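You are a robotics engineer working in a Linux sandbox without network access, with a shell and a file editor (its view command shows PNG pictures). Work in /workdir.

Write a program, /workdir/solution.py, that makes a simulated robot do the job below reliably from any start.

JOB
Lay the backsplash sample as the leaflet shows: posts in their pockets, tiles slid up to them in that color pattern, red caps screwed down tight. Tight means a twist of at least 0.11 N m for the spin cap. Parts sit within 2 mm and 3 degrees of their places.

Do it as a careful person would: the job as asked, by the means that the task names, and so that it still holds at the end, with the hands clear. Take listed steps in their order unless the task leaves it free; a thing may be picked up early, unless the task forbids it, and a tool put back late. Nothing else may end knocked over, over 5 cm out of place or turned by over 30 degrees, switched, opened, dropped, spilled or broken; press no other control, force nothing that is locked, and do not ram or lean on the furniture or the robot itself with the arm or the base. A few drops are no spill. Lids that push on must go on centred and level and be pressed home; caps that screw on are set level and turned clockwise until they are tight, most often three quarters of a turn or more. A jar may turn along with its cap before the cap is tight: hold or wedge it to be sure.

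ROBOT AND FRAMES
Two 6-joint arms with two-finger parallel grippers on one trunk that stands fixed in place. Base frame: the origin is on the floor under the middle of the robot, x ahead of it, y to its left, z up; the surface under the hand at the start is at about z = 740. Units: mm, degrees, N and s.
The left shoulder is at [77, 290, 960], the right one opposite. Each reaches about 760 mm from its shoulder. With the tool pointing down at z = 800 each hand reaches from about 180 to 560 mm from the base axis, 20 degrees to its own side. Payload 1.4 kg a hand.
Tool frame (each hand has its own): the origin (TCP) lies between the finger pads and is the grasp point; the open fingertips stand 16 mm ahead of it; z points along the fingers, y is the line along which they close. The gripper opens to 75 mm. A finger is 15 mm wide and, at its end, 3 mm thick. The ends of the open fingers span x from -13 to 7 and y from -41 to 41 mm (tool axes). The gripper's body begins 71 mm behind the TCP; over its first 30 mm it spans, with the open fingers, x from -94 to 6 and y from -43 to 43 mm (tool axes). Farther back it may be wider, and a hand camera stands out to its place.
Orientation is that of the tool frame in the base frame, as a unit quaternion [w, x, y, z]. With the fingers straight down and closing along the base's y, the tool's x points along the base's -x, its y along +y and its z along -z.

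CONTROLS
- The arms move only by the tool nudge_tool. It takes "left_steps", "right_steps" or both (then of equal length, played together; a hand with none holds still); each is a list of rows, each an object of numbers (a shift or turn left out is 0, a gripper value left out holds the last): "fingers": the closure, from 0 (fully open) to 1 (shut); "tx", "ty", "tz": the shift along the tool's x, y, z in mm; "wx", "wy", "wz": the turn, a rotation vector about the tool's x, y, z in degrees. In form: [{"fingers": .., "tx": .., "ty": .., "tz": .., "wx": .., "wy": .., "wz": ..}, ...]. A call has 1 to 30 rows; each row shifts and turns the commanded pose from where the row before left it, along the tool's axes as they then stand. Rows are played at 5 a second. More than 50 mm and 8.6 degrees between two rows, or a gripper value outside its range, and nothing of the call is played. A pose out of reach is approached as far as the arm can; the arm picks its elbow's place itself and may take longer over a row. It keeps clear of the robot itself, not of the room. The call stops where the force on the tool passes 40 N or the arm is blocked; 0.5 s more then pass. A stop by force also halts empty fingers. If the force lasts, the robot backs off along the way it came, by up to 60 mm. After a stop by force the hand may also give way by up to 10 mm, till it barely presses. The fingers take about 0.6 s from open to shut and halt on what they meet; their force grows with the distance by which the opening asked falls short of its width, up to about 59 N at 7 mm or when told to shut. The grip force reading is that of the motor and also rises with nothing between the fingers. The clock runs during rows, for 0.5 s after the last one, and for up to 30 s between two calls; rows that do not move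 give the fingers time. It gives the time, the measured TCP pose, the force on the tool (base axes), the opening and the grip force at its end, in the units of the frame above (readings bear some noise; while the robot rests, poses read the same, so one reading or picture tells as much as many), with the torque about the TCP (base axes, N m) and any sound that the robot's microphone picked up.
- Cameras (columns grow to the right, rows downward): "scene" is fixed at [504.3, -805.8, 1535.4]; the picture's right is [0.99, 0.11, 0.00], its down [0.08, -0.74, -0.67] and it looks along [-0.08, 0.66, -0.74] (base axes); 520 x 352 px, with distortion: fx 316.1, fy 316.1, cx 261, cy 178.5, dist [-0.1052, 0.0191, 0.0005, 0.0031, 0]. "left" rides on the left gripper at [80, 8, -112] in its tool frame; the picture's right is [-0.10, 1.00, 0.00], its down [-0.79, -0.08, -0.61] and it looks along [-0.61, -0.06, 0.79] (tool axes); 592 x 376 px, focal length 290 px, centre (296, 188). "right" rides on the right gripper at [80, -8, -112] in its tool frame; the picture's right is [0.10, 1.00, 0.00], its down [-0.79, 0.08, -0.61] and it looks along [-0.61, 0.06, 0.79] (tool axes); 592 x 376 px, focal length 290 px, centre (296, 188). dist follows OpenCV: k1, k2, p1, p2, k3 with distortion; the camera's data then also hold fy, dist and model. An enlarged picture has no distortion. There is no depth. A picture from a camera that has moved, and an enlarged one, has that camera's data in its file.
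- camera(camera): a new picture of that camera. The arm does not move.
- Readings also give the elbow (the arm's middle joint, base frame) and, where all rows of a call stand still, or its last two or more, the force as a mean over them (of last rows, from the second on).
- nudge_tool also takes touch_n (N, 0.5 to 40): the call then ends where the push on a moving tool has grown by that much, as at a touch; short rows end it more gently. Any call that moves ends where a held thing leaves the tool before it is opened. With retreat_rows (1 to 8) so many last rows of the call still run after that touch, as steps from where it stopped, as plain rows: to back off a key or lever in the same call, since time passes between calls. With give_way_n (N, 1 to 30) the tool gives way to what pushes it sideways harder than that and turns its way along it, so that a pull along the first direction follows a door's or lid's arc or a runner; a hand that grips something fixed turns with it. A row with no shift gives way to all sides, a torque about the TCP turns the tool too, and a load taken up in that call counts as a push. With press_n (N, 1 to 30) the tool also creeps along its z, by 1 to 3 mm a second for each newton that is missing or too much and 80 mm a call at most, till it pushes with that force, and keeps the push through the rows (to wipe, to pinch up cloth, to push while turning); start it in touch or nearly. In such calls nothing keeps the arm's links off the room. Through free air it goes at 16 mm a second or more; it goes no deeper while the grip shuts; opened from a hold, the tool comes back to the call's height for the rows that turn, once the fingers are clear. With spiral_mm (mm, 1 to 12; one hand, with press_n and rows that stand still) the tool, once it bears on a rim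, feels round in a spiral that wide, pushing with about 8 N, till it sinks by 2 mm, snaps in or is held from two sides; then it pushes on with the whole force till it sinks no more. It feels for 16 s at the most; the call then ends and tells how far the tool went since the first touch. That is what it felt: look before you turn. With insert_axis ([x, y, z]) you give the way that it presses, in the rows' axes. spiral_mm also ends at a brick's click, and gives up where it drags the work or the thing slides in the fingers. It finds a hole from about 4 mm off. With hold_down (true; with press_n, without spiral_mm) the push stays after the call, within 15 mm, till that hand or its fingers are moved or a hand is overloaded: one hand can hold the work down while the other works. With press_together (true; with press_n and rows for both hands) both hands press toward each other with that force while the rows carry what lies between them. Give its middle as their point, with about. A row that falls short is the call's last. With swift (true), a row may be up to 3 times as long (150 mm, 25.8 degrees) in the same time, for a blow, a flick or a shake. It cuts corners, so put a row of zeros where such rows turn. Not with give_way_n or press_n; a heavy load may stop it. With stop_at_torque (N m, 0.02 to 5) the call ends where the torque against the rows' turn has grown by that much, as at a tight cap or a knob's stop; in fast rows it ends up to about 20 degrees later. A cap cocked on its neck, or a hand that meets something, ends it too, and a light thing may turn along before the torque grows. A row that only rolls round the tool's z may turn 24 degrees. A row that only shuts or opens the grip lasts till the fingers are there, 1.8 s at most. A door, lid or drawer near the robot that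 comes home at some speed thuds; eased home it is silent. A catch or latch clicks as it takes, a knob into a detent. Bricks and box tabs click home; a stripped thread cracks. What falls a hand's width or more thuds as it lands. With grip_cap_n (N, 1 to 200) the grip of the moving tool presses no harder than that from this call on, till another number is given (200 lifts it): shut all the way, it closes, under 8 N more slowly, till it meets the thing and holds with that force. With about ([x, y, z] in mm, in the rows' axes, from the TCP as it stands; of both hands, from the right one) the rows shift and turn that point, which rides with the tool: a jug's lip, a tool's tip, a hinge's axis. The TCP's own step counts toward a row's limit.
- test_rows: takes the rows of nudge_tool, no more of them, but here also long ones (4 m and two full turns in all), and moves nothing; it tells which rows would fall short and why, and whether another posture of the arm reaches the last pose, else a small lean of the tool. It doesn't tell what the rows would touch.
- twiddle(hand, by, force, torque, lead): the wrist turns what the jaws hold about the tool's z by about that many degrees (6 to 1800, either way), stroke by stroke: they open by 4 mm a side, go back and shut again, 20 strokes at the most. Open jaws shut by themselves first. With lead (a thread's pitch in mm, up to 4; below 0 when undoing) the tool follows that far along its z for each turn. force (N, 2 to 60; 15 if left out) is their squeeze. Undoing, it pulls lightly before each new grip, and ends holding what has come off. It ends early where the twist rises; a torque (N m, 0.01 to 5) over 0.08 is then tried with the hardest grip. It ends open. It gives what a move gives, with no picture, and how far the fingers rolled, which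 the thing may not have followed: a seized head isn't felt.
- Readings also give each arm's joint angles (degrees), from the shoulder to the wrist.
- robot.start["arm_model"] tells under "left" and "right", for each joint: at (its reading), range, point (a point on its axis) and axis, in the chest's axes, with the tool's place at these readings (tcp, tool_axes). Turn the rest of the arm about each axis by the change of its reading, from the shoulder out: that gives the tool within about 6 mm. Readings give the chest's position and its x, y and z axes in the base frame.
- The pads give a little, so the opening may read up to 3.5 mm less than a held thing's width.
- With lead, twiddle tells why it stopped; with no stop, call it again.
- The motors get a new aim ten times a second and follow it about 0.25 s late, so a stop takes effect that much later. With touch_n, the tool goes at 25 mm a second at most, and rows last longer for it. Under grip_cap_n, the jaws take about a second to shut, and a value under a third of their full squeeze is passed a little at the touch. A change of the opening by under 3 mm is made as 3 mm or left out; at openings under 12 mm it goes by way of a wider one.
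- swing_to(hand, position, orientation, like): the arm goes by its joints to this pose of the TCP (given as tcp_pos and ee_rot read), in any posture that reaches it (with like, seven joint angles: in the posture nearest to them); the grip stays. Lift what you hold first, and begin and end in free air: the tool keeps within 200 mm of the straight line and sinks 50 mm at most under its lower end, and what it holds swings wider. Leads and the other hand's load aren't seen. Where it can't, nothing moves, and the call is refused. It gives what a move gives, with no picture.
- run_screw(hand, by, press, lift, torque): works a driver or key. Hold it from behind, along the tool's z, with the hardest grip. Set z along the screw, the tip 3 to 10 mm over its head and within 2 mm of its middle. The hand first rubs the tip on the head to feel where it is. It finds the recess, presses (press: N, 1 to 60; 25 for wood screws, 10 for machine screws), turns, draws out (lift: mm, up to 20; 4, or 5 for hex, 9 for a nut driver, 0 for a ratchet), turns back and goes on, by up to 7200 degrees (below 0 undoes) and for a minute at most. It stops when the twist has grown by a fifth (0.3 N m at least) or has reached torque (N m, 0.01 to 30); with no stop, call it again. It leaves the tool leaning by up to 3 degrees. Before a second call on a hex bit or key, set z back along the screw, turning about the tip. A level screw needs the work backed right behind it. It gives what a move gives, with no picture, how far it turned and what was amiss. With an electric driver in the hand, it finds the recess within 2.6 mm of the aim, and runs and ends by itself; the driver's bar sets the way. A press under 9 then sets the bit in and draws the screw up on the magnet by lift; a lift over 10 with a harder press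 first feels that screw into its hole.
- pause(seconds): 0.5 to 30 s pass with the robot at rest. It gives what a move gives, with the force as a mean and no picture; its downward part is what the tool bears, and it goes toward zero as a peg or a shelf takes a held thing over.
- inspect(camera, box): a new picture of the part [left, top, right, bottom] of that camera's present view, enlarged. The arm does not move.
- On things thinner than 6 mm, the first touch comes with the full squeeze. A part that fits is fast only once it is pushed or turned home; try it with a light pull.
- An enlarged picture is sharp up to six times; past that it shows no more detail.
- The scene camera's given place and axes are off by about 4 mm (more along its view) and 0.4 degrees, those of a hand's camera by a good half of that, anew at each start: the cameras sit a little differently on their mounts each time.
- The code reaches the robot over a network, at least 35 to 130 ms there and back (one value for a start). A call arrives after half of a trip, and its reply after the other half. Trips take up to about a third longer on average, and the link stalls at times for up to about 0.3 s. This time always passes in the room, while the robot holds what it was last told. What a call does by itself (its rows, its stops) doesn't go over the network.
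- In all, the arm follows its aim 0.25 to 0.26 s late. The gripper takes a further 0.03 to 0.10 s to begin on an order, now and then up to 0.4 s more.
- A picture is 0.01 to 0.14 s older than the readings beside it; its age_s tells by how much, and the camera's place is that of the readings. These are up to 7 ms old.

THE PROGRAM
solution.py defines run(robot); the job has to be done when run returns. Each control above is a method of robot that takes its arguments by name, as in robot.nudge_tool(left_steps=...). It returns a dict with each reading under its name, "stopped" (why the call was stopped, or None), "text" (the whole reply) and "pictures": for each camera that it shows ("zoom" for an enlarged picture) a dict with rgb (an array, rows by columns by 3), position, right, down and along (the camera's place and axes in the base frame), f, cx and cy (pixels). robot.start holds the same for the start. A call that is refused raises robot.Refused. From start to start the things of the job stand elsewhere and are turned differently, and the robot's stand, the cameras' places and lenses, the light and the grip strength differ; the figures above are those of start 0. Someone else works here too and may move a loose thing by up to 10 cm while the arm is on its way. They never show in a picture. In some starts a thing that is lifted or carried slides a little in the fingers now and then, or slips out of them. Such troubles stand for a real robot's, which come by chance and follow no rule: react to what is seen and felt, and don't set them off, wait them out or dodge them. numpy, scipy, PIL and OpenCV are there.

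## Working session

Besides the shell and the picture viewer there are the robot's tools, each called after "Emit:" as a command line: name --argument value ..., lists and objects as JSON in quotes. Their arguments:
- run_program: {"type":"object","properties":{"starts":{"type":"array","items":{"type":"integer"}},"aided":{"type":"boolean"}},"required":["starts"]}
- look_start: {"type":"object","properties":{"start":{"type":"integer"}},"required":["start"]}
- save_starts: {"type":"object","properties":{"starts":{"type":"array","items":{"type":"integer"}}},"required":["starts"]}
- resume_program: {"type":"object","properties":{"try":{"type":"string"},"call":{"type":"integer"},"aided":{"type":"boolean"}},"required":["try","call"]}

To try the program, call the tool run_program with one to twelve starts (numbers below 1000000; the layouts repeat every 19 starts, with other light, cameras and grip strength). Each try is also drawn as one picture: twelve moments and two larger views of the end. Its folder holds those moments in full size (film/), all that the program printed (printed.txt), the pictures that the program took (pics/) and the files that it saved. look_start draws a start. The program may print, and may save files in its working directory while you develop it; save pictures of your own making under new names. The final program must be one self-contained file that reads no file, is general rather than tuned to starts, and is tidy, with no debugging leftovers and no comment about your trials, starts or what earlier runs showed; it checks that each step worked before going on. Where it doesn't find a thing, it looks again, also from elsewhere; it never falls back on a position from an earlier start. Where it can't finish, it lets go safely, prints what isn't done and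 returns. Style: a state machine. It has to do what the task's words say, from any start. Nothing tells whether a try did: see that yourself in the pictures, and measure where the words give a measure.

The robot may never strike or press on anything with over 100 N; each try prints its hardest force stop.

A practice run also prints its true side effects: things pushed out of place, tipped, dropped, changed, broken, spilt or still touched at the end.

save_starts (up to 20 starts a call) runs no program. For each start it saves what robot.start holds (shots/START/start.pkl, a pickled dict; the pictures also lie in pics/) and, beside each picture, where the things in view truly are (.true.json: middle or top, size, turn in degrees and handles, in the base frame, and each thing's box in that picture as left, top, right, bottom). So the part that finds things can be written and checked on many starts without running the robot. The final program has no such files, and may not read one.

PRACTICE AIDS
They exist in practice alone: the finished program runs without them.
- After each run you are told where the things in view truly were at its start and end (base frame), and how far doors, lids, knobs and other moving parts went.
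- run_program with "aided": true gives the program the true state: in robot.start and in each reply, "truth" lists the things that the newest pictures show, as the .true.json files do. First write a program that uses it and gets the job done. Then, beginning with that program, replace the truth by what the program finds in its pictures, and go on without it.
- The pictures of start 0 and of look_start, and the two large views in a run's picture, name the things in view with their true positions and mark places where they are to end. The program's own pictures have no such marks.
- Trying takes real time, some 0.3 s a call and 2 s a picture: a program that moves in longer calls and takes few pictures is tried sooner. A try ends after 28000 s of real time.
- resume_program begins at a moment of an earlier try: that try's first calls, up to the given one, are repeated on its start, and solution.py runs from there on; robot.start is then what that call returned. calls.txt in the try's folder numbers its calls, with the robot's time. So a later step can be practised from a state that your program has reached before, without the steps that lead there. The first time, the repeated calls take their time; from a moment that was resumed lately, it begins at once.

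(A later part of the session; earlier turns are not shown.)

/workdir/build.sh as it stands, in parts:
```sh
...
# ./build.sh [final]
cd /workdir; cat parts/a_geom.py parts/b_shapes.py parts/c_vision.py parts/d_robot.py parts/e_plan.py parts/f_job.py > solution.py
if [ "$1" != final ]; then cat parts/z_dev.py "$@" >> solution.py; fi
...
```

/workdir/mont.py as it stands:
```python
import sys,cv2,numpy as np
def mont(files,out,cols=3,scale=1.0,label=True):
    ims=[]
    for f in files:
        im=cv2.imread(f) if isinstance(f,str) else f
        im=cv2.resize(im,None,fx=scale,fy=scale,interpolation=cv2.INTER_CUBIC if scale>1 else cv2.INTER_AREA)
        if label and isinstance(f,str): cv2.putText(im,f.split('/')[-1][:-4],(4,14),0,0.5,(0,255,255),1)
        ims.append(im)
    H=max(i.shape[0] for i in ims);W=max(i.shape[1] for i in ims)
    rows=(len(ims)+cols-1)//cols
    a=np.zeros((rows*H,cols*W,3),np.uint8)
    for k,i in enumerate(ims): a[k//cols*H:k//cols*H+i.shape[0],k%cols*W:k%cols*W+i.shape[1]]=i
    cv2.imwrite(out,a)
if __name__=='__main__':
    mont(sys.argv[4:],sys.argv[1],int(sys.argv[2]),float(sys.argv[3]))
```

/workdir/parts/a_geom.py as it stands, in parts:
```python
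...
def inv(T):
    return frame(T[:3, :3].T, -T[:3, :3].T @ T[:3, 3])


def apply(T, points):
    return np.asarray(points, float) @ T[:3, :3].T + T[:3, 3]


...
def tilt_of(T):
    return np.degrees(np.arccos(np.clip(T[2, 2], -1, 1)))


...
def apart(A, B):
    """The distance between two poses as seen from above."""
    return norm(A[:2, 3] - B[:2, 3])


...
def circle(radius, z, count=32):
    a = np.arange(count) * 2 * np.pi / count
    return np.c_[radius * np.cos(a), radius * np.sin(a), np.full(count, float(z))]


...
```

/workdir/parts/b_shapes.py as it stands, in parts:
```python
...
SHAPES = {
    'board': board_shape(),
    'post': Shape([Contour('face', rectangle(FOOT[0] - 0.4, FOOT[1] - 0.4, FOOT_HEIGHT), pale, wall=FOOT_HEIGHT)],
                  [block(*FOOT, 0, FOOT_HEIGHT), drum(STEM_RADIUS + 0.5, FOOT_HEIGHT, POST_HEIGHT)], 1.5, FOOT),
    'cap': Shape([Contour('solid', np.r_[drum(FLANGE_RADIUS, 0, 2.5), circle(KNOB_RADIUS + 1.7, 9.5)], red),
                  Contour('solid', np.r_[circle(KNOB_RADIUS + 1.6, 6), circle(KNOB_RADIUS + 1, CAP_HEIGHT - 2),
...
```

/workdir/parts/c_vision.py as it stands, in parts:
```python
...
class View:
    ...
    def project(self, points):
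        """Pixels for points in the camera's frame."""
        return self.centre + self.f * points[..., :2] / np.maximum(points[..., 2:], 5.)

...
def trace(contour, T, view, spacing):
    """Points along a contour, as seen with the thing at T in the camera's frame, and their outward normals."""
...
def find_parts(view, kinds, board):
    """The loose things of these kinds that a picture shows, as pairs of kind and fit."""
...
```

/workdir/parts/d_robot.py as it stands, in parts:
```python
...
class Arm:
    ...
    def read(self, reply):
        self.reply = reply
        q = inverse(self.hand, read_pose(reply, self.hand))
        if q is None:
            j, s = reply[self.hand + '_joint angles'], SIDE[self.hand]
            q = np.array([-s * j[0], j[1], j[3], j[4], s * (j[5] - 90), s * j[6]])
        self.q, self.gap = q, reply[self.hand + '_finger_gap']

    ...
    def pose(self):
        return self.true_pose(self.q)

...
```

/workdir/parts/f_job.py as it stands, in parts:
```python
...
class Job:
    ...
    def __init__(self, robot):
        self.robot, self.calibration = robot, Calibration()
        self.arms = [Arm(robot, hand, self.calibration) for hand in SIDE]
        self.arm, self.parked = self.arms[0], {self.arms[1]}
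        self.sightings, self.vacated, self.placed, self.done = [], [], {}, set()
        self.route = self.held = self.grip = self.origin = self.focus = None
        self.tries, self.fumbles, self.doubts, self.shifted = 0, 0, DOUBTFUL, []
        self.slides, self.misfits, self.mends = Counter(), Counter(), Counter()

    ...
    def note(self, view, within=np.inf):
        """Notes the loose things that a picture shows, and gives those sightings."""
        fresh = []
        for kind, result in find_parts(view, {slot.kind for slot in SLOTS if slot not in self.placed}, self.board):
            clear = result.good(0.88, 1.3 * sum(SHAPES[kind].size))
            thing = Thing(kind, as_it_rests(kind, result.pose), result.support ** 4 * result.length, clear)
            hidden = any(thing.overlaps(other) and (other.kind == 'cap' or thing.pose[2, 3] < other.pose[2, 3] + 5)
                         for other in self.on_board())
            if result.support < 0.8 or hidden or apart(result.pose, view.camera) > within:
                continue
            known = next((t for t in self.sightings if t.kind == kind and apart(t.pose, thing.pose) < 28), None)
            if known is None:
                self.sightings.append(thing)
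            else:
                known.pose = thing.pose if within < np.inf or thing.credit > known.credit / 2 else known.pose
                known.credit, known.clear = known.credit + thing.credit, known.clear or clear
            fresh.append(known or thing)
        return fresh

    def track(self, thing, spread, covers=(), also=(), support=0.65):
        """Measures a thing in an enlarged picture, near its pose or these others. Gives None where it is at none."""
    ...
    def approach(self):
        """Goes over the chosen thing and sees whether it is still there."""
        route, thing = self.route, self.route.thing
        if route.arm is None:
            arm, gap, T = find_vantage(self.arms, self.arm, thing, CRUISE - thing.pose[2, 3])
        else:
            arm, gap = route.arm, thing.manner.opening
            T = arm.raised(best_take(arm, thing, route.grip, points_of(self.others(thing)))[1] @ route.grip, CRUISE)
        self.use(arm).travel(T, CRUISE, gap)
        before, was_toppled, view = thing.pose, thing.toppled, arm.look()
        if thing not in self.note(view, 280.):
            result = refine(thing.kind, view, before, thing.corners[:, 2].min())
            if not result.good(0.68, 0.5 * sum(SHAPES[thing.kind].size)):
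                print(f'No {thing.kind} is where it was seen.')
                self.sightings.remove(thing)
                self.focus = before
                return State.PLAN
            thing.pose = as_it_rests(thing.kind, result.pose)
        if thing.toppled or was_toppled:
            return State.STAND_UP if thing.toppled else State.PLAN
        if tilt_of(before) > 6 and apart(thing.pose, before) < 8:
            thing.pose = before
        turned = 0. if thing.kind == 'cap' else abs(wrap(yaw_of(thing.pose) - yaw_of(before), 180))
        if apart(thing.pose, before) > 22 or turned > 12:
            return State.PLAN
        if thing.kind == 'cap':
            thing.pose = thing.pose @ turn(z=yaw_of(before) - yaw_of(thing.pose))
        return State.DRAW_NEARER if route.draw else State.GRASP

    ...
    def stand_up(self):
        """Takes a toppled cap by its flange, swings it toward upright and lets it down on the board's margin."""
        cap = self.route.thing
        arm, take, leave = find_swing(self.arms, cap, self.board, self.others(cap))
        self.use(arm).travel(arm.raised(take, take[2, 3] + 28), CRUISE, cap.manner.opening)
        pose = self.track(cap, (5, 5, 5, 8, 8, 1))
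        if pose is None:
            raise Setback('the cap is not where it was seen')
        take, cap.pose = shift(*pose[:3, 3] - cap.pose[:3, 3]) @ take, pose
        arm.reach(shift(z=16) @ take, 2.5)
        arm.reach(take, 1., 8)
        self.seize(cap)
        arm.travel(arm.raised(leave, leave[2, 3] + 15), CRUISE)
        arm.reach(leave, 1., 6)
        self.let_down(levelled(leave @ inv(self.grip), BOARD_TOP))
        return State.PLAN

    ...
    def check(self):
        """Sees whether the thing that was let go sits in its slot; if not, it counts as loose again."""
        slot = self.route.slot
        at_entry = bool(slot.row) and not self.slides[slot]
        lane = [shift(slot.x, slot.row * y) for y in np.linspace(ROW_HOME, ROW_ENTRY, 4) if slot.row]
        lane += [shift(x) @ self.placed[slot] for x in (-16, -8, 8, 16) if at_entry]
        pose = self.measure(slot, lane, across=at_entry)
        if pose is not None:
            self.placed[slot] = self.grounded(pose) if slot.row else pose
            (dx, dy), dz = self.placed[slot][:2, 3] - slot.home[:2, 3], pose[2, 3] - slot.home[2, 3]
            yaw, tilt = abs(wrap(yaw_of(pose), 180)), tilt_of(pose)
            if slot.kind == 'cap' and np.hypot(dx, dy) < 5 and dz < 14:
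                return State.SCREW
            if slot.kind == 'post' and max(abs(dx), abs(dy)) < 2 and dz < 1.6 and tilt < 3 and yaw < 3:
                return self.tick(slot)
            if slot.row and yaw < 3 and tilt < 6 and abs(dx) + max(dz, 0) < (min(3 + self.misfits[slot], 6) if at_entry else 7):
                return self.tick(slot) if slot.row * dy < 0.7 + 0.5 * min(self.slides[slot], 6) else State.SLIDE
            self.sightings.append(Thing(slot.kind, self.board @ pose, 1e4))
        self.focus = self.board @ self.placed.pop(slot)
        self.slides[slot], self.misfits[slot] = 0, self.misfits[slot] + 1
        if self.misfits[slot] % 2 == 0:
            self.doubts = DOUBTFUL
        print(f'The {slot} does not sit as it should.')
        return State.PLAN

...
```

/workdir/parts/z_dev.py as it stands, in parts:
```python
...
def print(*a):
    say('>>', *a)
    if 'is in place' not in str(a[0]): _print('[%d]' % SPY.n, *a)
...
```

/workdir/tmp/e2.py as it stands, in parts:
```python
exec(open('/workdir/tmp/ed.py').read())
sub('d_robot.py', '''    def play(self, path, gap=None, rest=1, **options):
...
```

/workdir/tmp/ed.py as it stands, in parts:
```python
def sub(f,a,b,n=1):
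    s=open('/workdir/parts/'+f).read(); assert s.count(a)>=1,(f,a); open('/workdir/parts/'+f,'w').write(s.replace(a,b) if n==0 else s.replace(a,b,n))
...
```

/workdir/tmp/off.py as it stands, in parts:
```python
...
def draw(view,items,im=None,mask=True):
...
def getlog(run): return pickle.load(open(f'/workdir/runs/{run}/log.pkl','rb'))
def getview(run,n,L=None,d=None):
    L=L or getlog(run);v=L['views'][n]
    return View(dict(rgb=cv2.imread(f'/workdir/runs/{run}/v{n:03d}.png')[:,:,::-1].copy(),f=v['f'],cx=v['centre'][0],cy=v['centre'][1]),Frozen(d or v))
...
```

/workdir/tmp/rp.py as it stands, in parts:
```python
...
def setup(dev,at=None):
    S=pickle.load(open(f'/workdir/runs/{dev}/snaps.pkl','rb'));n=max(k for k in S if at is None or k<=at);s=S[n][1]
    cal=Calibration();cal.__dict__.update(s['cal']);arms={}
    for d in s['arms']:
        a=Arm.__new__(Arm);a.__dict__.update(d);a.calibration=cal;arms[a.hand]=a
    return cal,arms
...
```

```bash
cd /workdir && python3 - <<'E'
exec(open('/workdir/tmp/ed.py').read())
sub('f_job.py',"""            if slot.row and yaw < 3 and tilt < 6 and abs(dx) + max(dz, 0) < (min(3 + self.misfits[slot], 6) if at_entry else 7):
""","""            leeway = min(3 + self.misfits[slot], 6) if at_entry else 7
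            if slot.row and yaw < 3 and tilt < 6 and abs(dx) + max(dz, 0) < leeway:
""")
E
./build.sh exp/topple.py; awk 'length>124{print FILENAME": "FNR}' parts/[a-f]*.py; sed -n 312,326p parts/f_job.py
```

```text
                for view in views:
                    view.arm.find_cast(view, self.board, solids_of(self.on_board()))
                while views:
                    self.note(views.pop())
                if self.doubts < DOUBTFUL and not self.missing(clearly=True):
                    break
        self.doubts = 0
        if self.calibration.knows_board and not self.missing():
            return State.PLAN
        print('Not found:', ', '.join(self.missing()) if self.calibration.knows_board else 'the board')
        return State.FINISH

    def plan(self):
        """Chooses the next slot in the leaflet's order, the thing for it, and the way there."""
        slots = self.open_slots()
```

Emit:
run_program --starts '[0,3,7,13]' --aided true

```text
start 0: the program ran to its end; ended at 594 s after 388 calls; force stops 0; side effects: none; picture: runs/037_start0/film.png
truly, at the start (base frame, mm): tile backer board middle [382.0, -107.0, 749.0], turned -65.0 degrees; green long tile middle [537.0, -436.0, 758.0], turned -94.0 degrees; white long tile middle [542.0, 253.0, 758.0], turned -80.0 degrees; green long tile middle [463.0, 240.0, 758.0], turned -80.0 degrees; white half tile middle [457.0, -431.0, 758.0], turned -94.0 degrees; blue half tile middle [377.0, -426.0, 758.0], turned -94.0 degrees; leveling post middle [307.0, 166.0, 764.0], turned 167.0 degrees; leveling post middle [393.0, -529.0, 761.0], turned 178.0 degrees; spin cap middle [365.0, 300.0, 760.0], turned 40.0 degrees; spin cap middle [281.0, -377.0, 760.0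], turned 157.0 degrees; right tile board middle [422.0, -429.0, 747.0], turned -94.0 degrees; left tile board middle [429.0, 234.0, 747.0], turned -80.0 degrees
truly, at the end (base frame, mm): tile backer board middle [382.0, -107.0, 749.0], turned -65.0 degrees; green long tile middle [537.0, -436.0, 758.0], turned -94.0 degrees; white long tile middle [542.0, 253.0, 758.0], turned -80.0 degrees; green long tile middle [463.0, 240.0, 758.0], turned -80.0 degrees; white half tile middle [457.0, -431.0, 758.0], turned -94.0 degrees; blue half tile middle [377.0, -426.0, 758.0], turned -94.0 degrees; leveling post middle [307.0, 166.0, 764.0], turned 167.0 degrees; leveling post middle [393.0, -529.0, 761.0], turned 178.0 degrees; spin cap middle [365.0, 300.0, 760.0], turned 40.0 degrees; spin cap middle [271.0, -30.0, 768.0], turned 103.0 degrees; right tile board middle [422.0, -429.0, 747.0], turned -94.0 degrees; left tile board middle [429.0, 234.0, 747.0], turned -80.0 degrees; cold handle middle [494.0, 700.0, 787.0], turned -90.0 degrees; bearing ring middle [590.0, 700.0, 760.0], turned -90.0 degrees
[62] DROP [ 325 -278  833] [([365.0, 300.0, 760.0], 0), ([303.0, -353.0, 760.0], 0)]
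[126] DROP [ 343 -200  833] [([365.0, 300.0, 760.0], 0), ([314.0, -272.0, 757.0], 102)]
[181] swing right cap [ 327 -260  762] tilt 86 leans 22 35
[187] Setback in STAND_UP: the cap is not where it was seen.
[194] swing right cap [ 321 -259  759] tilt 90 leans 30 28
[212] STOOD [([365.0, 300.0, 760.0], 0), ([252.0, -27.0, 768.0], 0)]
[225] DROP [285 -37 834] [([365.0, 300.0, 760.0], 0), ([256.0, -23.0, 768.0], 0)]
[303] DROP [307 -55 833] [([365.0, 300.0, 760.0], 0), ([273.0, -30.0, 768.0], 0)]

start 3: the program ran to its end; ended at 817 s after 468 calls; force stops 0; side effects: none; picture: runs/037_start3/film.png
truly, at the start (base frame, mm): tile backer board middle [317.0, -153.0, 749.0], turned 99.0 degrees; green long tile middle [498.0, -499.0, 758.0], turned -96.0 degrees; white long tile middle [457.0, 179.0, 758.0], turned -99.0 degrees; green long tile middle [378.0, 192.0, 758.0], turned -99.0 degrees; white half tile middle [419.0, -491.0, 758.0], turned -96.0 degrees; blue half tile middle [339.0, -482.0, 758.0], turned -96.0 degrees; leveling post middle [407.0, -393.0, 762.0], turned -155.0 degrees; spin cap middle [303.0, 233.0, 760.0], turned 152.0 degrees; spin cap middle [418.0, -582.0, 759.0], turned 149.0 degrees; left tile board middle [344.0, 197.0, 747.0], turned -99.0 degrees; teal crew t-shirt middle [672.0, 263.0, 784.0], its own corners (two of the hem, then the upper outer ends) [[578.0, 255.0, 743.0], [682.0, 282.0, 742.0], [591.0, 134.0, 752.0], [603.0, 322.0, 741.0]], the middle of its top edge [782.0, 231.0, 744.0], 12% lying open; right tile board middle [384.0, -487.0, 747.0], turned -96.0 degrees; tile leaflet middle [695.0, -205.0, 873.0], turned -101.0 degrees
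truly, at the end (base frame, mm): tile backer board middle [317.0, -153.0, 749.0], turned 99.0 degrees; green long tile middle [498.0, -499.0, 758.0], turned -96.0 degrees; white long tile middle [457.0, 179.0, 758.0], turned -99.0 degrees; green long tile middle [378.0, 192.0, 758.0], turned -99.0 degrees; white half tile middle [419.0, -491.0, 758.0], turned -96.0 degrees; blue half tile middle [339.0, -482.0, 758.0], turned -96.0 degrees; leveling post middle [197.0, 212.0, 764.0], turned -6.0 degrees; leveling post middle [407.0, -393.0, 762.0], turned -155.0 degrees; spin cap middle [311.0, 50.0, 762.0], turned 165.0 degrees; spin cap middle [418.0, -582.0, 759.0], turned 149.0 degrees; right tile board middle [384.0, -487.0, 747.0], turned -96.0 degrees; cold handle middle [444.0, 650.0, 787.0], turned -90.0 degrees; left tile board middle [344.0, 197.0, 747.0], turned -99.0 degrees; knurled bonnet nut middle [450.0, 733.0, 766.0], turned -90.0 degrees; bearing ring middle [540.0, 650.0, 760.0], turned -90.0 degrees; diverter board middle [550.0, 685.0, 748.0], turned -90.0 degrees
[28] Setback in GRASP: the cap is not where it was seen.
[35] No cap is where it was seen.
[49] DROP [287 143 841] [([270.0, 208.0, 760.0], 0), ([418.0, -582.0, 759.0], 17)]
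[68] DROP [292  -9 834] [([311.0, 50.0, 762.0], 28), ([418.0, -582.0, 759.0], 17)]
[122] No cap is where it was seen.
[171] No cap is where it was seen.
[220] No cap is where it was seen.
[269] No cap is where it was seen.
[318] No cap is where it was seen.
[367] No cap is where it was seen.
[416] No cap is where it was seen.
[465] No cap is where it was seen.

start 7: the program ran to its end; ended at 182 s after 125 calls; force stops 0; side effects: none; picture: runs/037_start7/film.png
truly, at the start (base frame, mm): tile backer board middle [500.0, -162.0, 749.0], turned -101.0 degrees; green long tile middle [573.0, -498.0, 758.0], turned -89.0 degrees; white long tile middle [555.0, 151.0, 758.0], turned -97.0 degrees; green long tile middle [475.0, 161.0, 758.0], turned -97.0 degrees; white half tile middle [493.0, -499.0, 758.0], turned -89.0 degrees; blue half tile middle [413.0, -500.0, 758.0], turned -89.0 degrees; leveling post middle [329.0, 251.0, 764.0], turned -177.0 degrees; leveling post middle [283.0, -566.0, 758.0], turned 83.0 degrees; spin cap middle [414.0, 215.0, 760.0], turned 6.0 degrees; spin cap middle [324.0, -418.0, 760.0], turned 39.0 degrees; left tile board middle [441.0, 166.0, 747.0], turned -97.0 degrees
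truly, at the end (base frame, mm): tile backer board middle [500.0, -162.0, 749.0], turned -101.0 degrees; green long tile middle [573.0, -498.0, 758.0], turned -89.0 degrees; white long tile middle [555.0, 151.0, 758.0], turned -97.0 degrees; green long tile middle [475.0, 161.0, 758.0], turned -97.0 degrees; white half tile middle [493.0, -499.0, 758.0], turned -89.0 degrees; blue half tile middle [413.0, -500.0, 758.0], turned -89.0 degrees; leveling post middle [329.0, 251.0, 764.0], turned -177.0 degrees; leveling post middle [283.0, -566.0, 758.0], turned 83.0 degrees; spin cap middle [414.0, 215.0, 760.0], turned 6.0 degrees; spin cap middle [455.0, -268.0, 768.0], turned 39.0 degrees; right tile board middle [458.0, -499.0, 747.0], turned -89.0 degrees; cold handle middle [544.0, 650.0, 787.0], turned -90.0 degrees; left tile board middle [441.0, 166.0, 747.0], turned -97.0 degrees; knurled bonnet nut middle [550.0, 733.0, 766.0], turned -90.0 degrees
[34] DROP [ 432 -283  835] [([414.0, 215.0, 760.0], 0), ([378.0, -365.0, 755.0], 0)]
[60] DROP [ 462 -239  834] [([414.0, 215.0, 760.0], 0), ([435.0, -291.0, 771.0], 8)]
[81] DROP [ 475 -220  834] [([414.0, 215.0, 760.0], 0), ([458.0, -268.0, 768.0], 0)]
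[101] DROP [ 477 -233  835] [([414.0, 215.0, 760.0], 0), ([457.0, -269.0, 768.0], 0)]

start 13: the program ran to its end; ended at 240 s after 153 calls; force stops 0; side effects: none; picture: runs/037_start13/film.png
truly, at the start (base frame, mm): tile backer board middle [462.0, -225.0, 749.0], turned -94.0 degrees; green long tile middle [545.0, -527.0, 758.0], turned -87.0 degrees; white long tile middle [564.0, 113.0, 758.0], turned -84.0 degrees; green long tile middle [484.0, 106.0, 758.0], turned -84.0 degrees; white half tile middle [465.0, -531.0, 758.0], turned -87.0 degrees; blue half tile middle [385.0, -536.0, 758.0], turned -87.0 degrees; leveling post middle [325.0, 169.0, 764.0], turned 119.0 degrees; leveling post middle [481.0, -631.0, 761.0], turned 85.0 degrees; spin cap middle [312.0, 67.0, 760.0], turned 95.0 degrees; spin cap middle [345.0, -617.0, 760.0], turned -29.0 degrees; right tile board middle [430.0, -534.0, 747.0], turned -87.0 degrees; left tile board middle [450.0, 102.0, 747.0], turned -84.0 degrees
truly, at the end (base frame, mm): tile backer board middle [462.0, -225.0, 749.0], turned -94.0 degrees; green long tile middle [545.0, -527.0, 758.0], turned -87.0 degrees; white long tile middle [564.0, 113.0, 758.0], turned -84.0 degrees; green long tile middle [484.0, 106.0, 758.0], turned -84.0 degrees; white half tile middle [465.0, -531.0, 758.0], turned -87.0 degrees; blue half tile middle [385.0, -536.0, 758.0], turned -87.0 degrees; leveling post middle [325.0, 169.0, 764.0], turned 119.0 degrees; leveling post middle [481.0, -631.0, 761.0], turned 85.0 degrees; spin cap middle [382.0, -13.0, 755.0], turned 85.0 degrees; spin cap middle [343.0, -427.0, 755.0], turned -30.0 degrees; right tile board middle [430.0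, -534.0, 747.0], turned -87.0 degrees; cold handle middle [544.0, 600.0, 787.0], turned -90.0 degrees; bearing ring middle [640.0, 600.0, 760.0], turned -90.0 degrees; left tile board middle [450.0, 102.0, 747.0], turned -84.0 degrees
[32] DROP [385 -53 839] [([344.0, 27.0, 760.0], 0), ([345.0, -617.0, 760.0], 0)]
[57] DROP [366 -12 835] [([344.0, 53.0, 760.0], 0), ([345.0, -617.0, 760.0], 0)]
[78] DROP [404 -90 837] [([382.0, -13.0, 755.0], 0)]
[129] DROP [ 312 -371  841] [([382.0, -13.0, 755.0], 0), ([344.0, -426.0, 755.0], 0)]
```

```bash
cd /workdir && sed -n 1,60p runs/037_start3/log.txt | cut -c1-260; cat tmp/ov.py | head -40
```

```text
[0 0s] SURVEY left
[20 26s] board [ 310.1 -151.4] 99.49 [('green l', 371, 193, 751, 1053), ('white l', 435, 188, 760, 725), ('cap', 297, 238, 737, 420), ('blue ha', 334, -479, 751, 378), ('white h', 411, -487, 755, 377), ('green l', 488, -494, 754, 282), ('post', 190, 213, 751, 
[20 26s] route right cap from [297.1 238.3 737.9] cost 0.00 left grip [-1.5  0.  29. ] pitch 0 
[20 26s] APPROACH right
[25 38s] GRASP left
[28 41s]  track cap None s0.00 l0 s0.00 l0 s0.00 l0
[28 41s] >> Setback in GRASP: the cap is not where it was seen.
[28 41s] RECOVER left
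[32 46s] route right cap from [300.5 233.4 745.4] cost 0.00 left grip [-1.5  0.  29. ] pitch 0 
[32 46s] APPROACH left
[35 54s] >> No cap is where it was seen.
[35 54s] route right cap from [248.8 221.8 747.7] cost 0.00 left grip [-1.5  0.  29. ] pitch 0 
[35 54s] APPROACH left
[38 61s] GRASP left
[41 63s]  track cap [-1.4 -0.3  2.8 -0.1 -2.7  1.7] s0.90 l146 s0.91 l146 s0.92 l146
[49 75s] >> DROP [287 143 841] [([270.0, 208.0, 760.0], 0), ([418.0, -582.0, 759.0], 17)]
[49 75s] >> Setback in PUT: dropped on purpose.
[49 75s] RECOVER left
[50 76s] >> The cap has left the hand.
[52 79s] SURVEY left
[55 83s] board [ 310.1 -151.4] 99.49 [('green l', 374, 188, 753, 1350), ('white l', 447, 180, 760, 948), ('post', 195, 210, 749, 723), ('blue ha', 334, -479, 751, 378), ('white h', 411, -487, 755, 377), ('green l', 488, -494, 754, 282), ('post', 399, -395, 749
[55 83s] route right cap from [264.6 208.9 742.2] cost 0.00 left grip [-1.5  0.  29. ] pitch 0 
[55 83s] APPROACH left
[58 87s] GRASP left
[61 90s]  track cap [-1.  -0.9  1.3 -0.1 -2.8  1.1] s0.91 l147 s0.91 l146 s0.94 l152
[68 102s] >> DROP [292  -9 834] [([311.0, 50.0, 762.0], 28), ([418.0, -582.0, 759.0], 17)]
[68 102s] >> Setback in PUT: dropped on purpose.
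[68 102s] RECOVER left
[69 103s] >> The cap has left the hand.
[72 107s] SURVEY left
[117 180s] board [ 310.1 -151.4] 99.49 [('white l', 447, 180, 760, 2831), ('green l', 374, 188, 753, 2736), ('post', 195, 210, 749, 1126), ('white h', 411, -487, 755, 753), ('blue ha', 336, -481, 748, 612), ('post', 398, -391, 747, 385), ('green l', 488, -494,
[117 180s] route left cap from [297.   55.3 751.5] cost 0.00 right grip [-1.5  0.  29. ] pitch 0 
[117 180s] APPROACH left
[122 190s] >> No cap is where it was seen.
[122 190s] SURVEY right
[166 268s] board [ 310.1 -151.4] 99.49 [('white l', 451, 176, 756, 5166), ('green l', 374, 188, 753, 4119), ('post', 195, 210, 749, 1528), ('white h', 411, -487, 755, 913), ('blue ha', 336, -481, 748, 612), ('post', 398, -391, 747, 507), ('green l', 488, -494,
[166 268s] route left cap from [295.   54.2 751.6] cost 0.00 right grip [-1.5  0.  29. ] pitch 0 
[166 268s] APPROACH left
[171 278s] >> No cap is where it was seen.
[171 278s] SURVEY right
[215 357s] board [ 310.1 -151.4] 99.49 [('white l', 451, 177, 757, 7479), ('green l', 374, 188, 753, 5508), ('post', 195, 210, 749, 1929), ('white h', 411, -487, 755, 1066), ('post', 398, -391, 747, 636), ('blue ha', 336, -481, 748, 612), ('green l', 488, -494
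[215 357s] route left cap from [295.5  53.9 751.3] cost 0.00 right grip [-1.5  0.  29. ] pitch 0 
[215 357s] APPROACH left
[220 367s] >> No cap is where it was seen.
[220 367s] SURVEY right
[264 445s] board [ 310.1 -151.4] 99.49 [('white l', 451, 177, 757, 9862), ('green l', 374, 188, 753, 6871), ('post', 195, 210, 749, 2331), ('white h', 411, -487, 755, 1212), ('post', 398, -391, 747, 757), ('blue ha', 336, -481, 748, 612), ('green l', 488, -494
[264 445s] route left cap from [295.4  53.6 751.1] cost 0.00 right grip [-1.5  0.  29. ] pitch 0 
[264 445s] APPROACH left
[269 455s] >> No cap is where it was seen.
[269 455s] SURVEY right
[313 533s] board [ 310.1 -151.4] 99.49 [('white l', 447, 170, 763, 12159), ('green l', 374, 188, 753, 8251), ('post', 195, 210, 749, 2731), ('white h', 411, -487, 755, 1364), ('post', 398, -391, 747, 885), ('blue ha', 336, -481, 748, 612), ('green l', 488, -49
[313 533s] route left cap from [295.1  54.1 750.6] cost 0.00 right grip [-1.5  0.  29. ] pitch 0 
[313 533s] APPROACH left
[318 543s] >> No cap is where it was seen.
[318 543s] SURVEY right
[362 621s] board [ 310.1 -151.4] 99.49 [('white l', 452, 176, 756, 14458), ('green l', 374, 188, 753, 9628), ('post', 195, 210, 749, 3133), ('white h', 411, -487, 755, 1533), ('post', 398, -391, 747, 1014), ('blue ha', 336, -481, 748, 612), ('green l', 488, -4
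[362 621s] route left cap from [295.2  54.6 751.5] cost 0.00 right grip [-1.5  0.  29. ] pitch 0 
[362 621s] APPROACH left
[367 631s] >> No cap is where it was seen.
[367 631s] SURVEY right
from off import *
out=[];run=None
for a in sys.argv[3:]:
    if 'start' in a: run=a;L=getlog(run)
    else:
        r=[int(x) for x in a.split('-')]
        out+=[overlay(run,n,L) for n in range(r[0],r[-1]+1) if n in L['views']]
mont(out,'/workdir/tmp/m.png',int(sys.argv[1]),float(sys.argv[2]))
```

```bash
cd /workdir/tmp && python3 ov.py 3 0.9 037_start3 25 28 35 121-122 171 && cat off.py
```

```text
import sys,json,glob,pickle,os
sys.path.insert(0,'/workdir')
from mont import mont
for p in ('a_geom','b_shapes','c_vision','d_robot','e_plan','f_job'): exec(open(f'/workdir/parts/{p}.py').read())
np.set_printoptions(precision=2,suppress=True,linewidth=190)
def reading_pose(r,h):
    q=r[h+'_ee_rot']; return frame(Rotation.from_quat([q[1],q[2],q[3],q[0]]).as_matrix(),r[h+'_tcp_pos'])
def loadpic(f):
    j=json.load(open(f[:-3]+'json'));j['rgb']=cv2.imread(f)[:,:,::-1].copy()
    R=np.array([j['right'],j['down'],j['along']]).T;U,_,V=np.linalg.svd(R)
    j['T']=frame(U@V,j['position']);return j
class FakeArm:
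    def __init__(s,h,cal=None): s.hand=h;s.cal=cal;s.mount=None
    def true_pose(s,q): return forward(s.hand,q+(joint_error(q,s.cal.state[s.cal.TERMS[s.hand]]) if s.cal else 0))
def oldrun(run):
    log=pickle.load(open(run+'/log.pkl','rb'));cal=Calibration();arms={h:FakeArm(h,cal) for h in SIDE};views=[];truth={}
    files=[f for f in sorted(glob.glob(run+'/pics/*.png')) if '/000_' not in f];k=0
    for l in log:
        for t in l['r'].get('truth',[]): truth[(t['name'],tuple(t['centre']))]=t
        if 'left_tcp_pos' in l['r']: r=l['r']
        if l['name'] in('camera','inspect'):
            f=files[k];k+=1;h=l['args']['camera']
            if h=='scene': continue
            j=loadpic(f);a=arms[h];a.q=inverse(h,reading_pose(r,h));a.gap=r[h+'_finger_gap']
            if a.mount is None: a.mount=inv(reading_pose(r,h))@j['T']
            v=View(j,a);v.file=f;v.given=inv(reading_pose(r,h))@j['T'];views.append(v)
    return arms,views,list(truth.values())
def draw(view,items,im=None,mask=True):
    if im is None:
        im=np.uint8(view.rgb[:,:,::-1]).copy()
        if mask: cv2.drawContours(im,cv2.findContours(view.hidden(),cv2.RETR_LIST,cv2.CHAIN_APPROX_NONE)[0],-1,(255,0,255),1)
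    for kind,f in items:
        sh=SHAPES[kind];T=inv(view.camera)@f.pose
        for c in sh.contours:
            P,n=trace(c,T,view,sh.spacing*1.3);S=apply(T,P)
            for u in view.project(S[S[:,2]>30]):
                if 0<=u[0]<im.shape[1] and 0<=u[1]<im.shape[0]: im[int(u[1]):int(u[1])+1+(view.f>400),int(u[0]):int(u[0])+1+(view.f>400)]=(0,0,255) if kind!="cap" else (255,255,0)
        u=view.project(T[:3,3]);cv2.putText(im,'%s %.2f'%(kind[:7],f.support),(int(u[0])-20,int(u[1])),0,.4,(0,0,0),1)
    return im
def startview(run,h,arm):
    st=pickle.load(open(run+'/start.pkl','rb')) if os.path.exists(run+'/start.pkl') else pickle.load(open('/workdir/shots/0/start.pkl','rb'))
    j=loadpic(f'{run}/pics/000_{h}.png');T=reading_pose(st,h);arm.q=inverse(h,T);arm.gap=st[h+'_finger_gap'];arm.mount=inv(T)@j['T'];arm.mount[:3,3]=(80,8*SIDE[h],-112)
    v=View(j,arm);f=fit(finger_shape(v.gap),[v],v.tool,(2,2,2,.25,.25,.25),(6,4,2,1),masks=[np.zeros((376,592),np.uint8)])
    arm.mount=inv(f.pose)@v.camera;return f
class Frozen:
    cast=np.ones(3,np.float32)
    def __init__(s,d): s.d=d;s.hand=d['hand'];s.mount=d['mount'];s.q=d['q'];s.gap=d['gap']
    def true_pose(s,q): return s.d['tool']
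def getlog(run): return pickle.load(open(f'/workdir/runs/{run}/log.pkl','rb'))
def getview(run,n,L=None,d=None):
    L=L or getlog(run);v=L['views'][n]
    return View(dict(rgb=cv2.imread(f'/workdir/runs/{run}/v{n:03d}.png')[:,:,::-1].copy(),f=v['f'],cx=v['centre'][0],cy=v['centre'][1]),Frozen(d or v))
def overlay(run,n,L=None,last=2):
    L=L or getlog(run);F=[f for f in L['fits'] if f['kind'] and any(v['n']==n for v in f['views'])];im=None
    best={}
    for f in F: best[(f['kind'],tuple(np.round(f['res']['pose'][:2,3]/25)))]=f
    for f in best.values():
        v=getview(run,n,L,[v for v in f['views'] if v['n']==n][0]);im=draw(v,[(f['kind'],Fit(**f['res']))],im)
    if im is None: im=draw(getview(run,n,L),[])
    cv2.putText(im,f'{run[4:]} {n}',(4,14),0,.5,(0,255,255),1);return im
```

View /workdir/tmp/m.png

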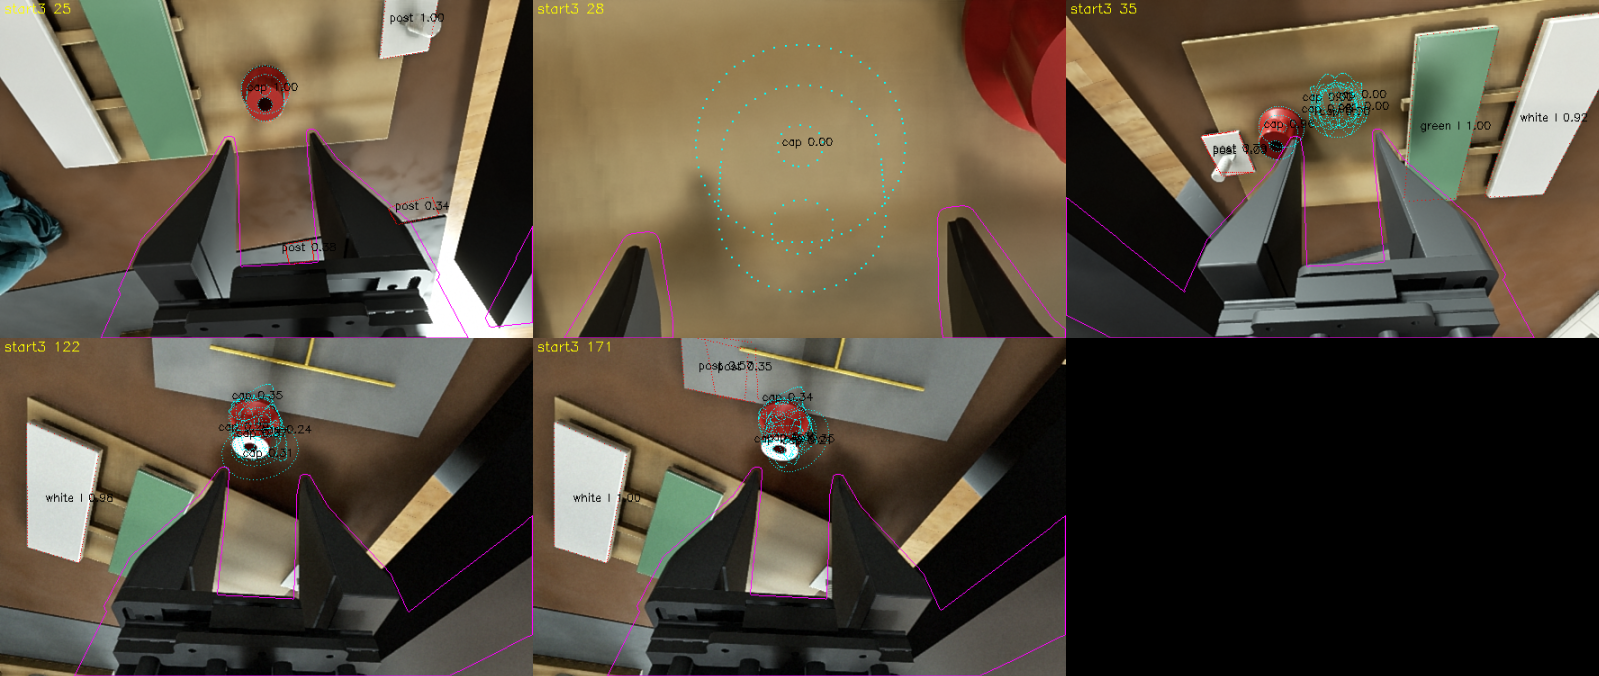

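```bash
cd /workdir/tmp && grep -n -A22 "DROP \[ 343" ../runs/037_start0/log.txt | cut -c1-200; python3 ov.py 3 0.9 037_start0 176-216
```

```text
17:[126 194s] >> DROP [ 343 -200  833] [([365.0, 300.0, 760.0], 0), ([314.0, -272.0, 757.0], 102)]
18-[126 194s] >> Setback in PUT: dropped on purpose.
19-[126 194s] RECOVER right
20-[127 195s] >> The cap has left the hand.
21-[130 198s] SURVEY right
22-[178 273s] board [372.9 -99.5] -64.05 [('green l', 448, 248, 750, 5474), ('white l', 524, 261, 755, 5343), ('green l', 534, -425, 750, 4255), ('white h', 454, -421, 753, 2847), ('blue ha', 378, -41
23-[178 273s] route left cap from [ 318.5 -258.6  765.1] cost 0.00 draw 0
24-[178 273s] APPROACH left
25-[181 279s] STAND_UP left
26-[181 279s] >> swing right cap [ 327 -260  762] tilt 86 leans 22 35
27-[187 292s]  track cap None s0.27 l45 s0.35 l51 s0.34 l51
28-[187 292s] >> Setback in STAND_UP: the cap is not where it was seen.
29-[187 292s] RECOVER right
30-[191 297s] route left cap from [ 327.9 -260.   762.9] cost 0.00 draw 0
31-[191 297s] APPROACH right
32-[194 300s] STAND_UP right
33-[194 300s] >> swing right cap [ 321 -259  759] tilt 90 leans 30 28
34-[197 305s]  track cap [ 2.3  0.9 -0.5 -0.4  7.6 -0.1] s0.56 l94 s0.62 l104 s0.77 l140
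35-[212 325s] >> STOOD [([365.0, 300.0, 760.0], 0), ([252.0, -27.0, 768.0], 0)]
36-[212 325s] route right cap from [242.5 -14.8 754. ] cost 0.00 right grip [-1.5  0.  29. ] pitch 0 
37-[212 325s] APPROACH right
38-[215 329s] GRASP right
39-[217 330s]  track cap [ 2.3  0.  -2.7  0.7 -0.9 -0.4] s0.97 l159 s0.97 l159 s0.97 l159
```

View /workdir/tmp/m.png

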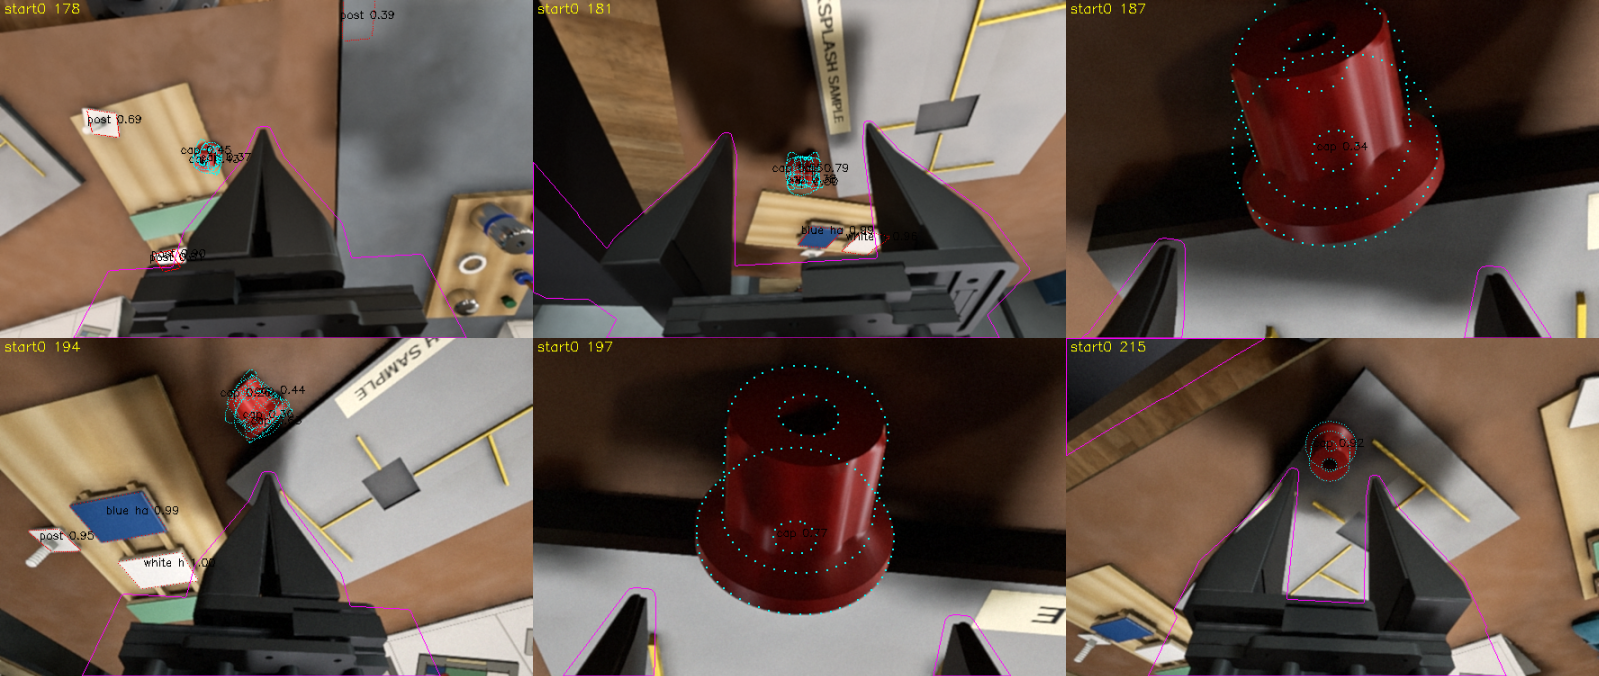

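```bash
cd /workdir && python3 - <<'E'
exec(open('/workdir/tmp/ed.py').read())
sub('f_job.py',"self.sightings, self.vacated, self.placed, self.done = [], [], {}, set()","self.sightings, self.blanks, self.vacated, self.placed, self.done = [], [], [], {}, set()")
sub('f_job.py',"""            if known is None:
                self.sightings.append(thing)
""","""            if known is None:
                thing.failures = [T for place, T in self.blanks if apart(place, thing.pose) < 28]
                self.sightings.append(thing)
""")
sub('f_job.py',"""                self.sightings.remove(thing)
                self.focus = before
""","""                self.sightings.remove(thing)
                self.blanks.append((before, arm.pose))
                self.focus = before
""")
sub('f_job.py',"self.track(cap, (5, 5, 5, 8, 8, 1))","self.track(cap, (7, 7, 7, 12, 12, 1))")
E
cat tmp/t93.py | head -50; cat tmp/rp.py; ls runs | awk -F_ '{print $1}' | sort | uniq -c | tail -12
```

```text
from rp import *
import time
for run,n in (('032_start155',497),('032_start157',435),('032_start162',569)):
    cal,arms=setup(run);L=getlog(run);v=getview(run,n,L);B=cal.board
    F=find_parts(v,{'cap'},B);print([(k,f.pose[:3,3],tilt_of(f.pose),f.support) for k,f in F])
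    others=[Thing(s.kind,B@s.home) for s in SLOTS if s.kind!='cap'];t=time.time()
    a,take,leave=find_swing(list(arms.values()),Thing('cap',F[0][1].pose),B,others)
    print(a.hand,take[:3,3],180-tilt_of(take),a.joints_for(take),apply(inv(B),leave[:3,3]),180-tilt_of(leave),a.joints_for(leave),'left',tilt_of(leave@inv(take)@F[0][1].pose),time.time()-t)
# views of a final-build run, with the calibration of a dev run on the same start
from off import *
def setup(dev,at=None):
    S=pickle.load(open(f'/workdir/runs/{dev}/snaps.pkl','rb'));n=max(k for k in S if at is None or k<=at);s=S[n][1]
    cal=Calibration();cal.__dict__.update(s['cal']);arms={}
    for d in s['arms']:
        a=Arm.__new__(Arm);a.__dict__.update(d);a.calibration=cal;arms[a.hand]=a
    return cal,arms
def given_mount(dev,h):
    L=getlog(dev);last=None
    files=[f for f in sorted(glob.glob(f'/workdir/runs/{dev}/pics/*.png')) if '/000_' not in f];k=0
    for l in L['log']:
        if 'left_tcp_pos' in l['r']: last=l['r']
        if l['name'] in('camera','inspect'):
            f=files[k];k+=1
            if l['args']['camera']==h and l['name']=='camera': return inv(reading_pose(last,h))@loadpic(f)['T']
def fview(run,name,arm,M,gap):
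    j=loadpic(f'/workdir/runs/{run}/pics/{name}.png');arm.q=inverse(arm.hand,j['T']@inv(M));arm.gap=gap
    return View(j,arm)
     12 026
      6 027
      1 028
      1 029
     12 030
     12 031
      8 032
     12 033
     12 034
     12 035
      3 036
      4 037
```

```bash
cd /workdir/tmp && ls ../runs/03[0-7]*/log.pkl | wc -l; cat > t94.py <<'E'
from rp import *
from multiprocessing import Pool
def work(run):
    out=[]
    try: cal,arms=setup(run)
    except Exception as e: return []
    L=getlog(run);B=cal.board
    for n,d in L['views'].items():
        if n==0 or d['f']>400 or n>130: continue
        try: v=getview(run,n,L)
        except Exception: continue
        for k,f in find_parts(v,{'cap'},B):
            if f.support>=0.8: out.append((run,n,*np.int32(f.pose[:3,3]).tolist(),round(tilt_of(f.pose)),round(f.support,2),int(f.length),int(apart(f.pose,v.camera))))
    return out
runs=[os.path.basename(os.path.dirname(f)) for f in sorted(glob.glob('../runs/03[1467]*/log.pkl'))]
with Pool(8) as p: R=sum(p.map(work,runs),[])
t=np.array([r[5] for r in R]);print(len(R),np.percentile(t,[50,90,99]))
for r in R:
    if r[5]>10: print(r)
E
nproc; time python3 t94.py
```

```text
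51
2
299 [ 2. 15. 23.]
('031_start144', 14, 249, -484, 744, 13, np.float64(0.81), 115, 77)
('031_start144', 17, 218, -465, 739, 14, np.float64(0.84), 123, 97)
('031_start148', 6, 444, 63, 739, 16, np.float64(0.94), 169, 289)
('031_start148', 9, 445, 63, 739, 14, np.float64(1.0), 181, 417)
('031_start148', 20, 452, 72, 741, 19, np.float64(0.85), 148, 334)
('031_start148', 103, 454, 59, 740, 13, np.float64(0.95), 171, 299)
('031_start148', 106, 445, 60, 739, 14, np.float64(1.0), 184, 421)
('031_start148', 117, 455, 66, 740, 19, np.float64(0.88), 148, 332)
('031_start148', 120, 451, 65, 740, 18, np.float64(0.81), 132, 247)
('031_start151', 14, 448, -389, 741, 17, np.float64(0.97), 175, 289)
('031_start151', 20, 432, -386, 740, 19, np.float64(0.84), 138, 288)
('031_start151', 95, 436, -385, 742, 17, np.float64(0.98), 183, 282)
('031_start151', 101, 436, -389, 740, 19, np.float64(0.83), 136, 294)
('031_start151', 104, 434, -387, 742, 18, np.float64(0.87), 135, 247)
('031_start151', 107, 435, -387, 743, 17, np.float64(0.92), 156, 114)
('031_start151', 110, 436, -390, 740, 19, np.float64(0.91), 150, 136)
('031_start153', 6, 253, 231, 746, 13, np.float64(0.91), 142, 48)
('031_start153', 9, 253, 233, 745, 15, np.float64(0.91), 150, 181)
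('031_start153', 89, 256, 225, 745, 12, np.float64(0.84), 154, 218)
('031_start154', 3, 337, 277, 750, 14, np.float64(0.96), 163, 255)
('031_start154', 6, 337, 264, 752, 11, np.float64(0.88), 109, 138)
('031_start154', 9, 337, 264, 743, 13, np.float64(0.93), 148, 191)
('031_start154', 99, 336, 266, 745, 12, np.float64(0.99), 168, 244)
('031_start154', 102, 335, 266, 752, 11, np.float64(0.88), 109, 136)
('031_start154', 105, 336, 267, 743, 13, np.float64(0.92), 147, 187)
('034_start175', 3, 325, 205, 742, 13, np.float64(0.91), 129, 183)
('034_start175', 9, 343, 206, 744, 14, np.float64(0.88), 160, 244)
('034_start175', 14, 332, -493, 744, 11, np.float64(0.84), 91, 135)
('034_start175', 20, 337, 207, 743, 14, np.float64(0.9), 82, 399)
('034_start179', 20, 377, -368, 745, 15, np.float64(0.95), 157, 239)
('034_start179', 23, 380, -371, 746, 14, np.float64(0.86), 151, 193)
('034_start179', 101, 384, -365, 746, 13, np.float64(0.87), 145, 257)
('034_start179', 107, 380, -365, 746, 14, np.float64(0.94), 151, 240)
('034_start180', 3, 363, 285, 737, 16, np.float64(0.87), 147, 273)
('034_start180', 25, 328, 297, 741, 11, np.float64(0.96), 162, 124)
('034_start180', 96, 326, 303, 739, 11, np.float64(0.88), 151, 272)
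('034_start180', 99, 330, 304, 746, 11, np.float64(1.0), 88, 189)
('034_start186', 6, 442, 64, 741, 16, np.float64(1.0), 181, 287)
('034_start186', 9, 444, 65, 742, 14, np.float64(0.99), 183, 417)
('034_start186', 20, 454, 71, 741, 19, np.float64(0.86), 150, 335)
('034_start186', 90, 451, 63, 745, 15, np.float64(1.0), 181, 295)
('034_start186', 93, 445, 64, 742, 15, np.float64(1.0), 183, 418)
('034_start186', 104, 453, 67, 739, 18, np.float64(0.84), 147, 333)
('034_start186', 107, 449, 65, 742, 18, np.float64(0.84), 138, 247)
('034_start186', 123, 449, 64, 742, 17, np.float64(0.9), 139, 259)
('034_start189', 20, 429, -388, 740, 18, np.float64(0.88), 144, 285)
('034_start189', 100, 433, -385, 744, 17, np.float64(1.0), 183, 281)
('034_start189', 106, 435, -389, 741, 18, np.float64(0.9), 148, 291)
('034_start189', 109, 432, -388, 743, 18, np.float64(0.88), 138, 244)
('034_start189', 112, 432, -386, 744, 17, np.float64(0.98), 165, 114)
('034_start189', 115, 432, -389, 742, 18, np.float64(0.94), 151, 135)
('034_start194', 3, 326, 207, 741, 13, np.float64(0.88), 126, 181)
('034_start194', 9, 337, 200, 752, 12, np.float64(0.88), 154, 246)
('034_start194', 20, 321, -464, 751, 11, np.float64(0.87), 112, 299)
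('034_start194', 117, 337, 201, 743, 14, np.float64(0.96), 112, 394)
('034_start194', 122, 341, 202, 742, 14, np.float64(0.87), 121, 185)
('036_start198', 14, 368, -379, 742, 11, np.float64(0.95), 156, 233)
('036_start198', 20, 379, -368, 746, 15, np.float64(0.99), 162, 242)
('036_start198', 23, 381, -370, 746, 14, np.float64(0.97), 172, 192)
('036_start198', 26, 382, -370, 747, 14, np.float64(0.99), 160, 155)
('036_start198', 84, 383, -366, 745, 13, np.float64(0.94), 154, 252)
('036_start198', 87, 382, -367, 745, 13, np.float64(0.99), 148, 81)
('037_start0', 102, 343, 302, 758, 120, np.float64(0.84), 138, 151)
('037_start3', 17, 411, -571, 739, 15, np.float64(0.92), 166, 290)
('037_start3', 85, 300, 49, 754, 22, np.float64(0.86), 123, 201)
('037_start3', 91, 304, 59, 772, 169, np.float64(0.84), 120, 205)
('037_start3', 109, 411, -576, 747, 13, np.float64(0.97), 175, 294)
('037_start3', 117, 297, 54, 750, 23, np.float64(0.97), 156, 361)
('037_start3', 130, 302, 50, 754, 23, np.float64(0.84), 117, 198)
real	0m39.492s
user	1m11.008s
sys	0m5.653s
```

```bash
cd /workdir/tmp && cat > t95.py <<'E'
from rp import *
out=[]
for run,n in (('037_start0',102),('037_start3',85),('037_start3',91),('037_start3',117)):
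    cal,arms=setup(run);L=getlog(run);v=getview(run,n,L);F=[(k,f) for k,f in find_parts(v,{'cap'},cal.board)]
    for k,f in F:
        im=draw(v,[],mask=False);u=np.int32(v.project(apply(inv(v.camera),f.pose[:3,3])));x,y=np.clip(u,45,(547,331))
        out.append(cv2.resize(im[y-45:y+45,x-45:x+45],None,fx=4,fy=4,interpolation=cv2.INTER_CUBIC))
        T=inv(v.camera)@f.pose
        for c in SHAPES['cap'].contours:
            for p in v.project(apply(T,trace(c,T,v,2.)[0])): cv2.circle(out[-1],tuple(np.int32((p-(x-45,y-45))*4).tolist()),1,(255,255,0))
        cv2.putText(out[-1],'%d t%.0f s%.2f'%(n,tilt_of(f.pose),f.support),(4,14),0,.5,(0,255,255))
mont(out,'m.png',4,1)
E
python3 t95.py
```

```text
(no output)
```

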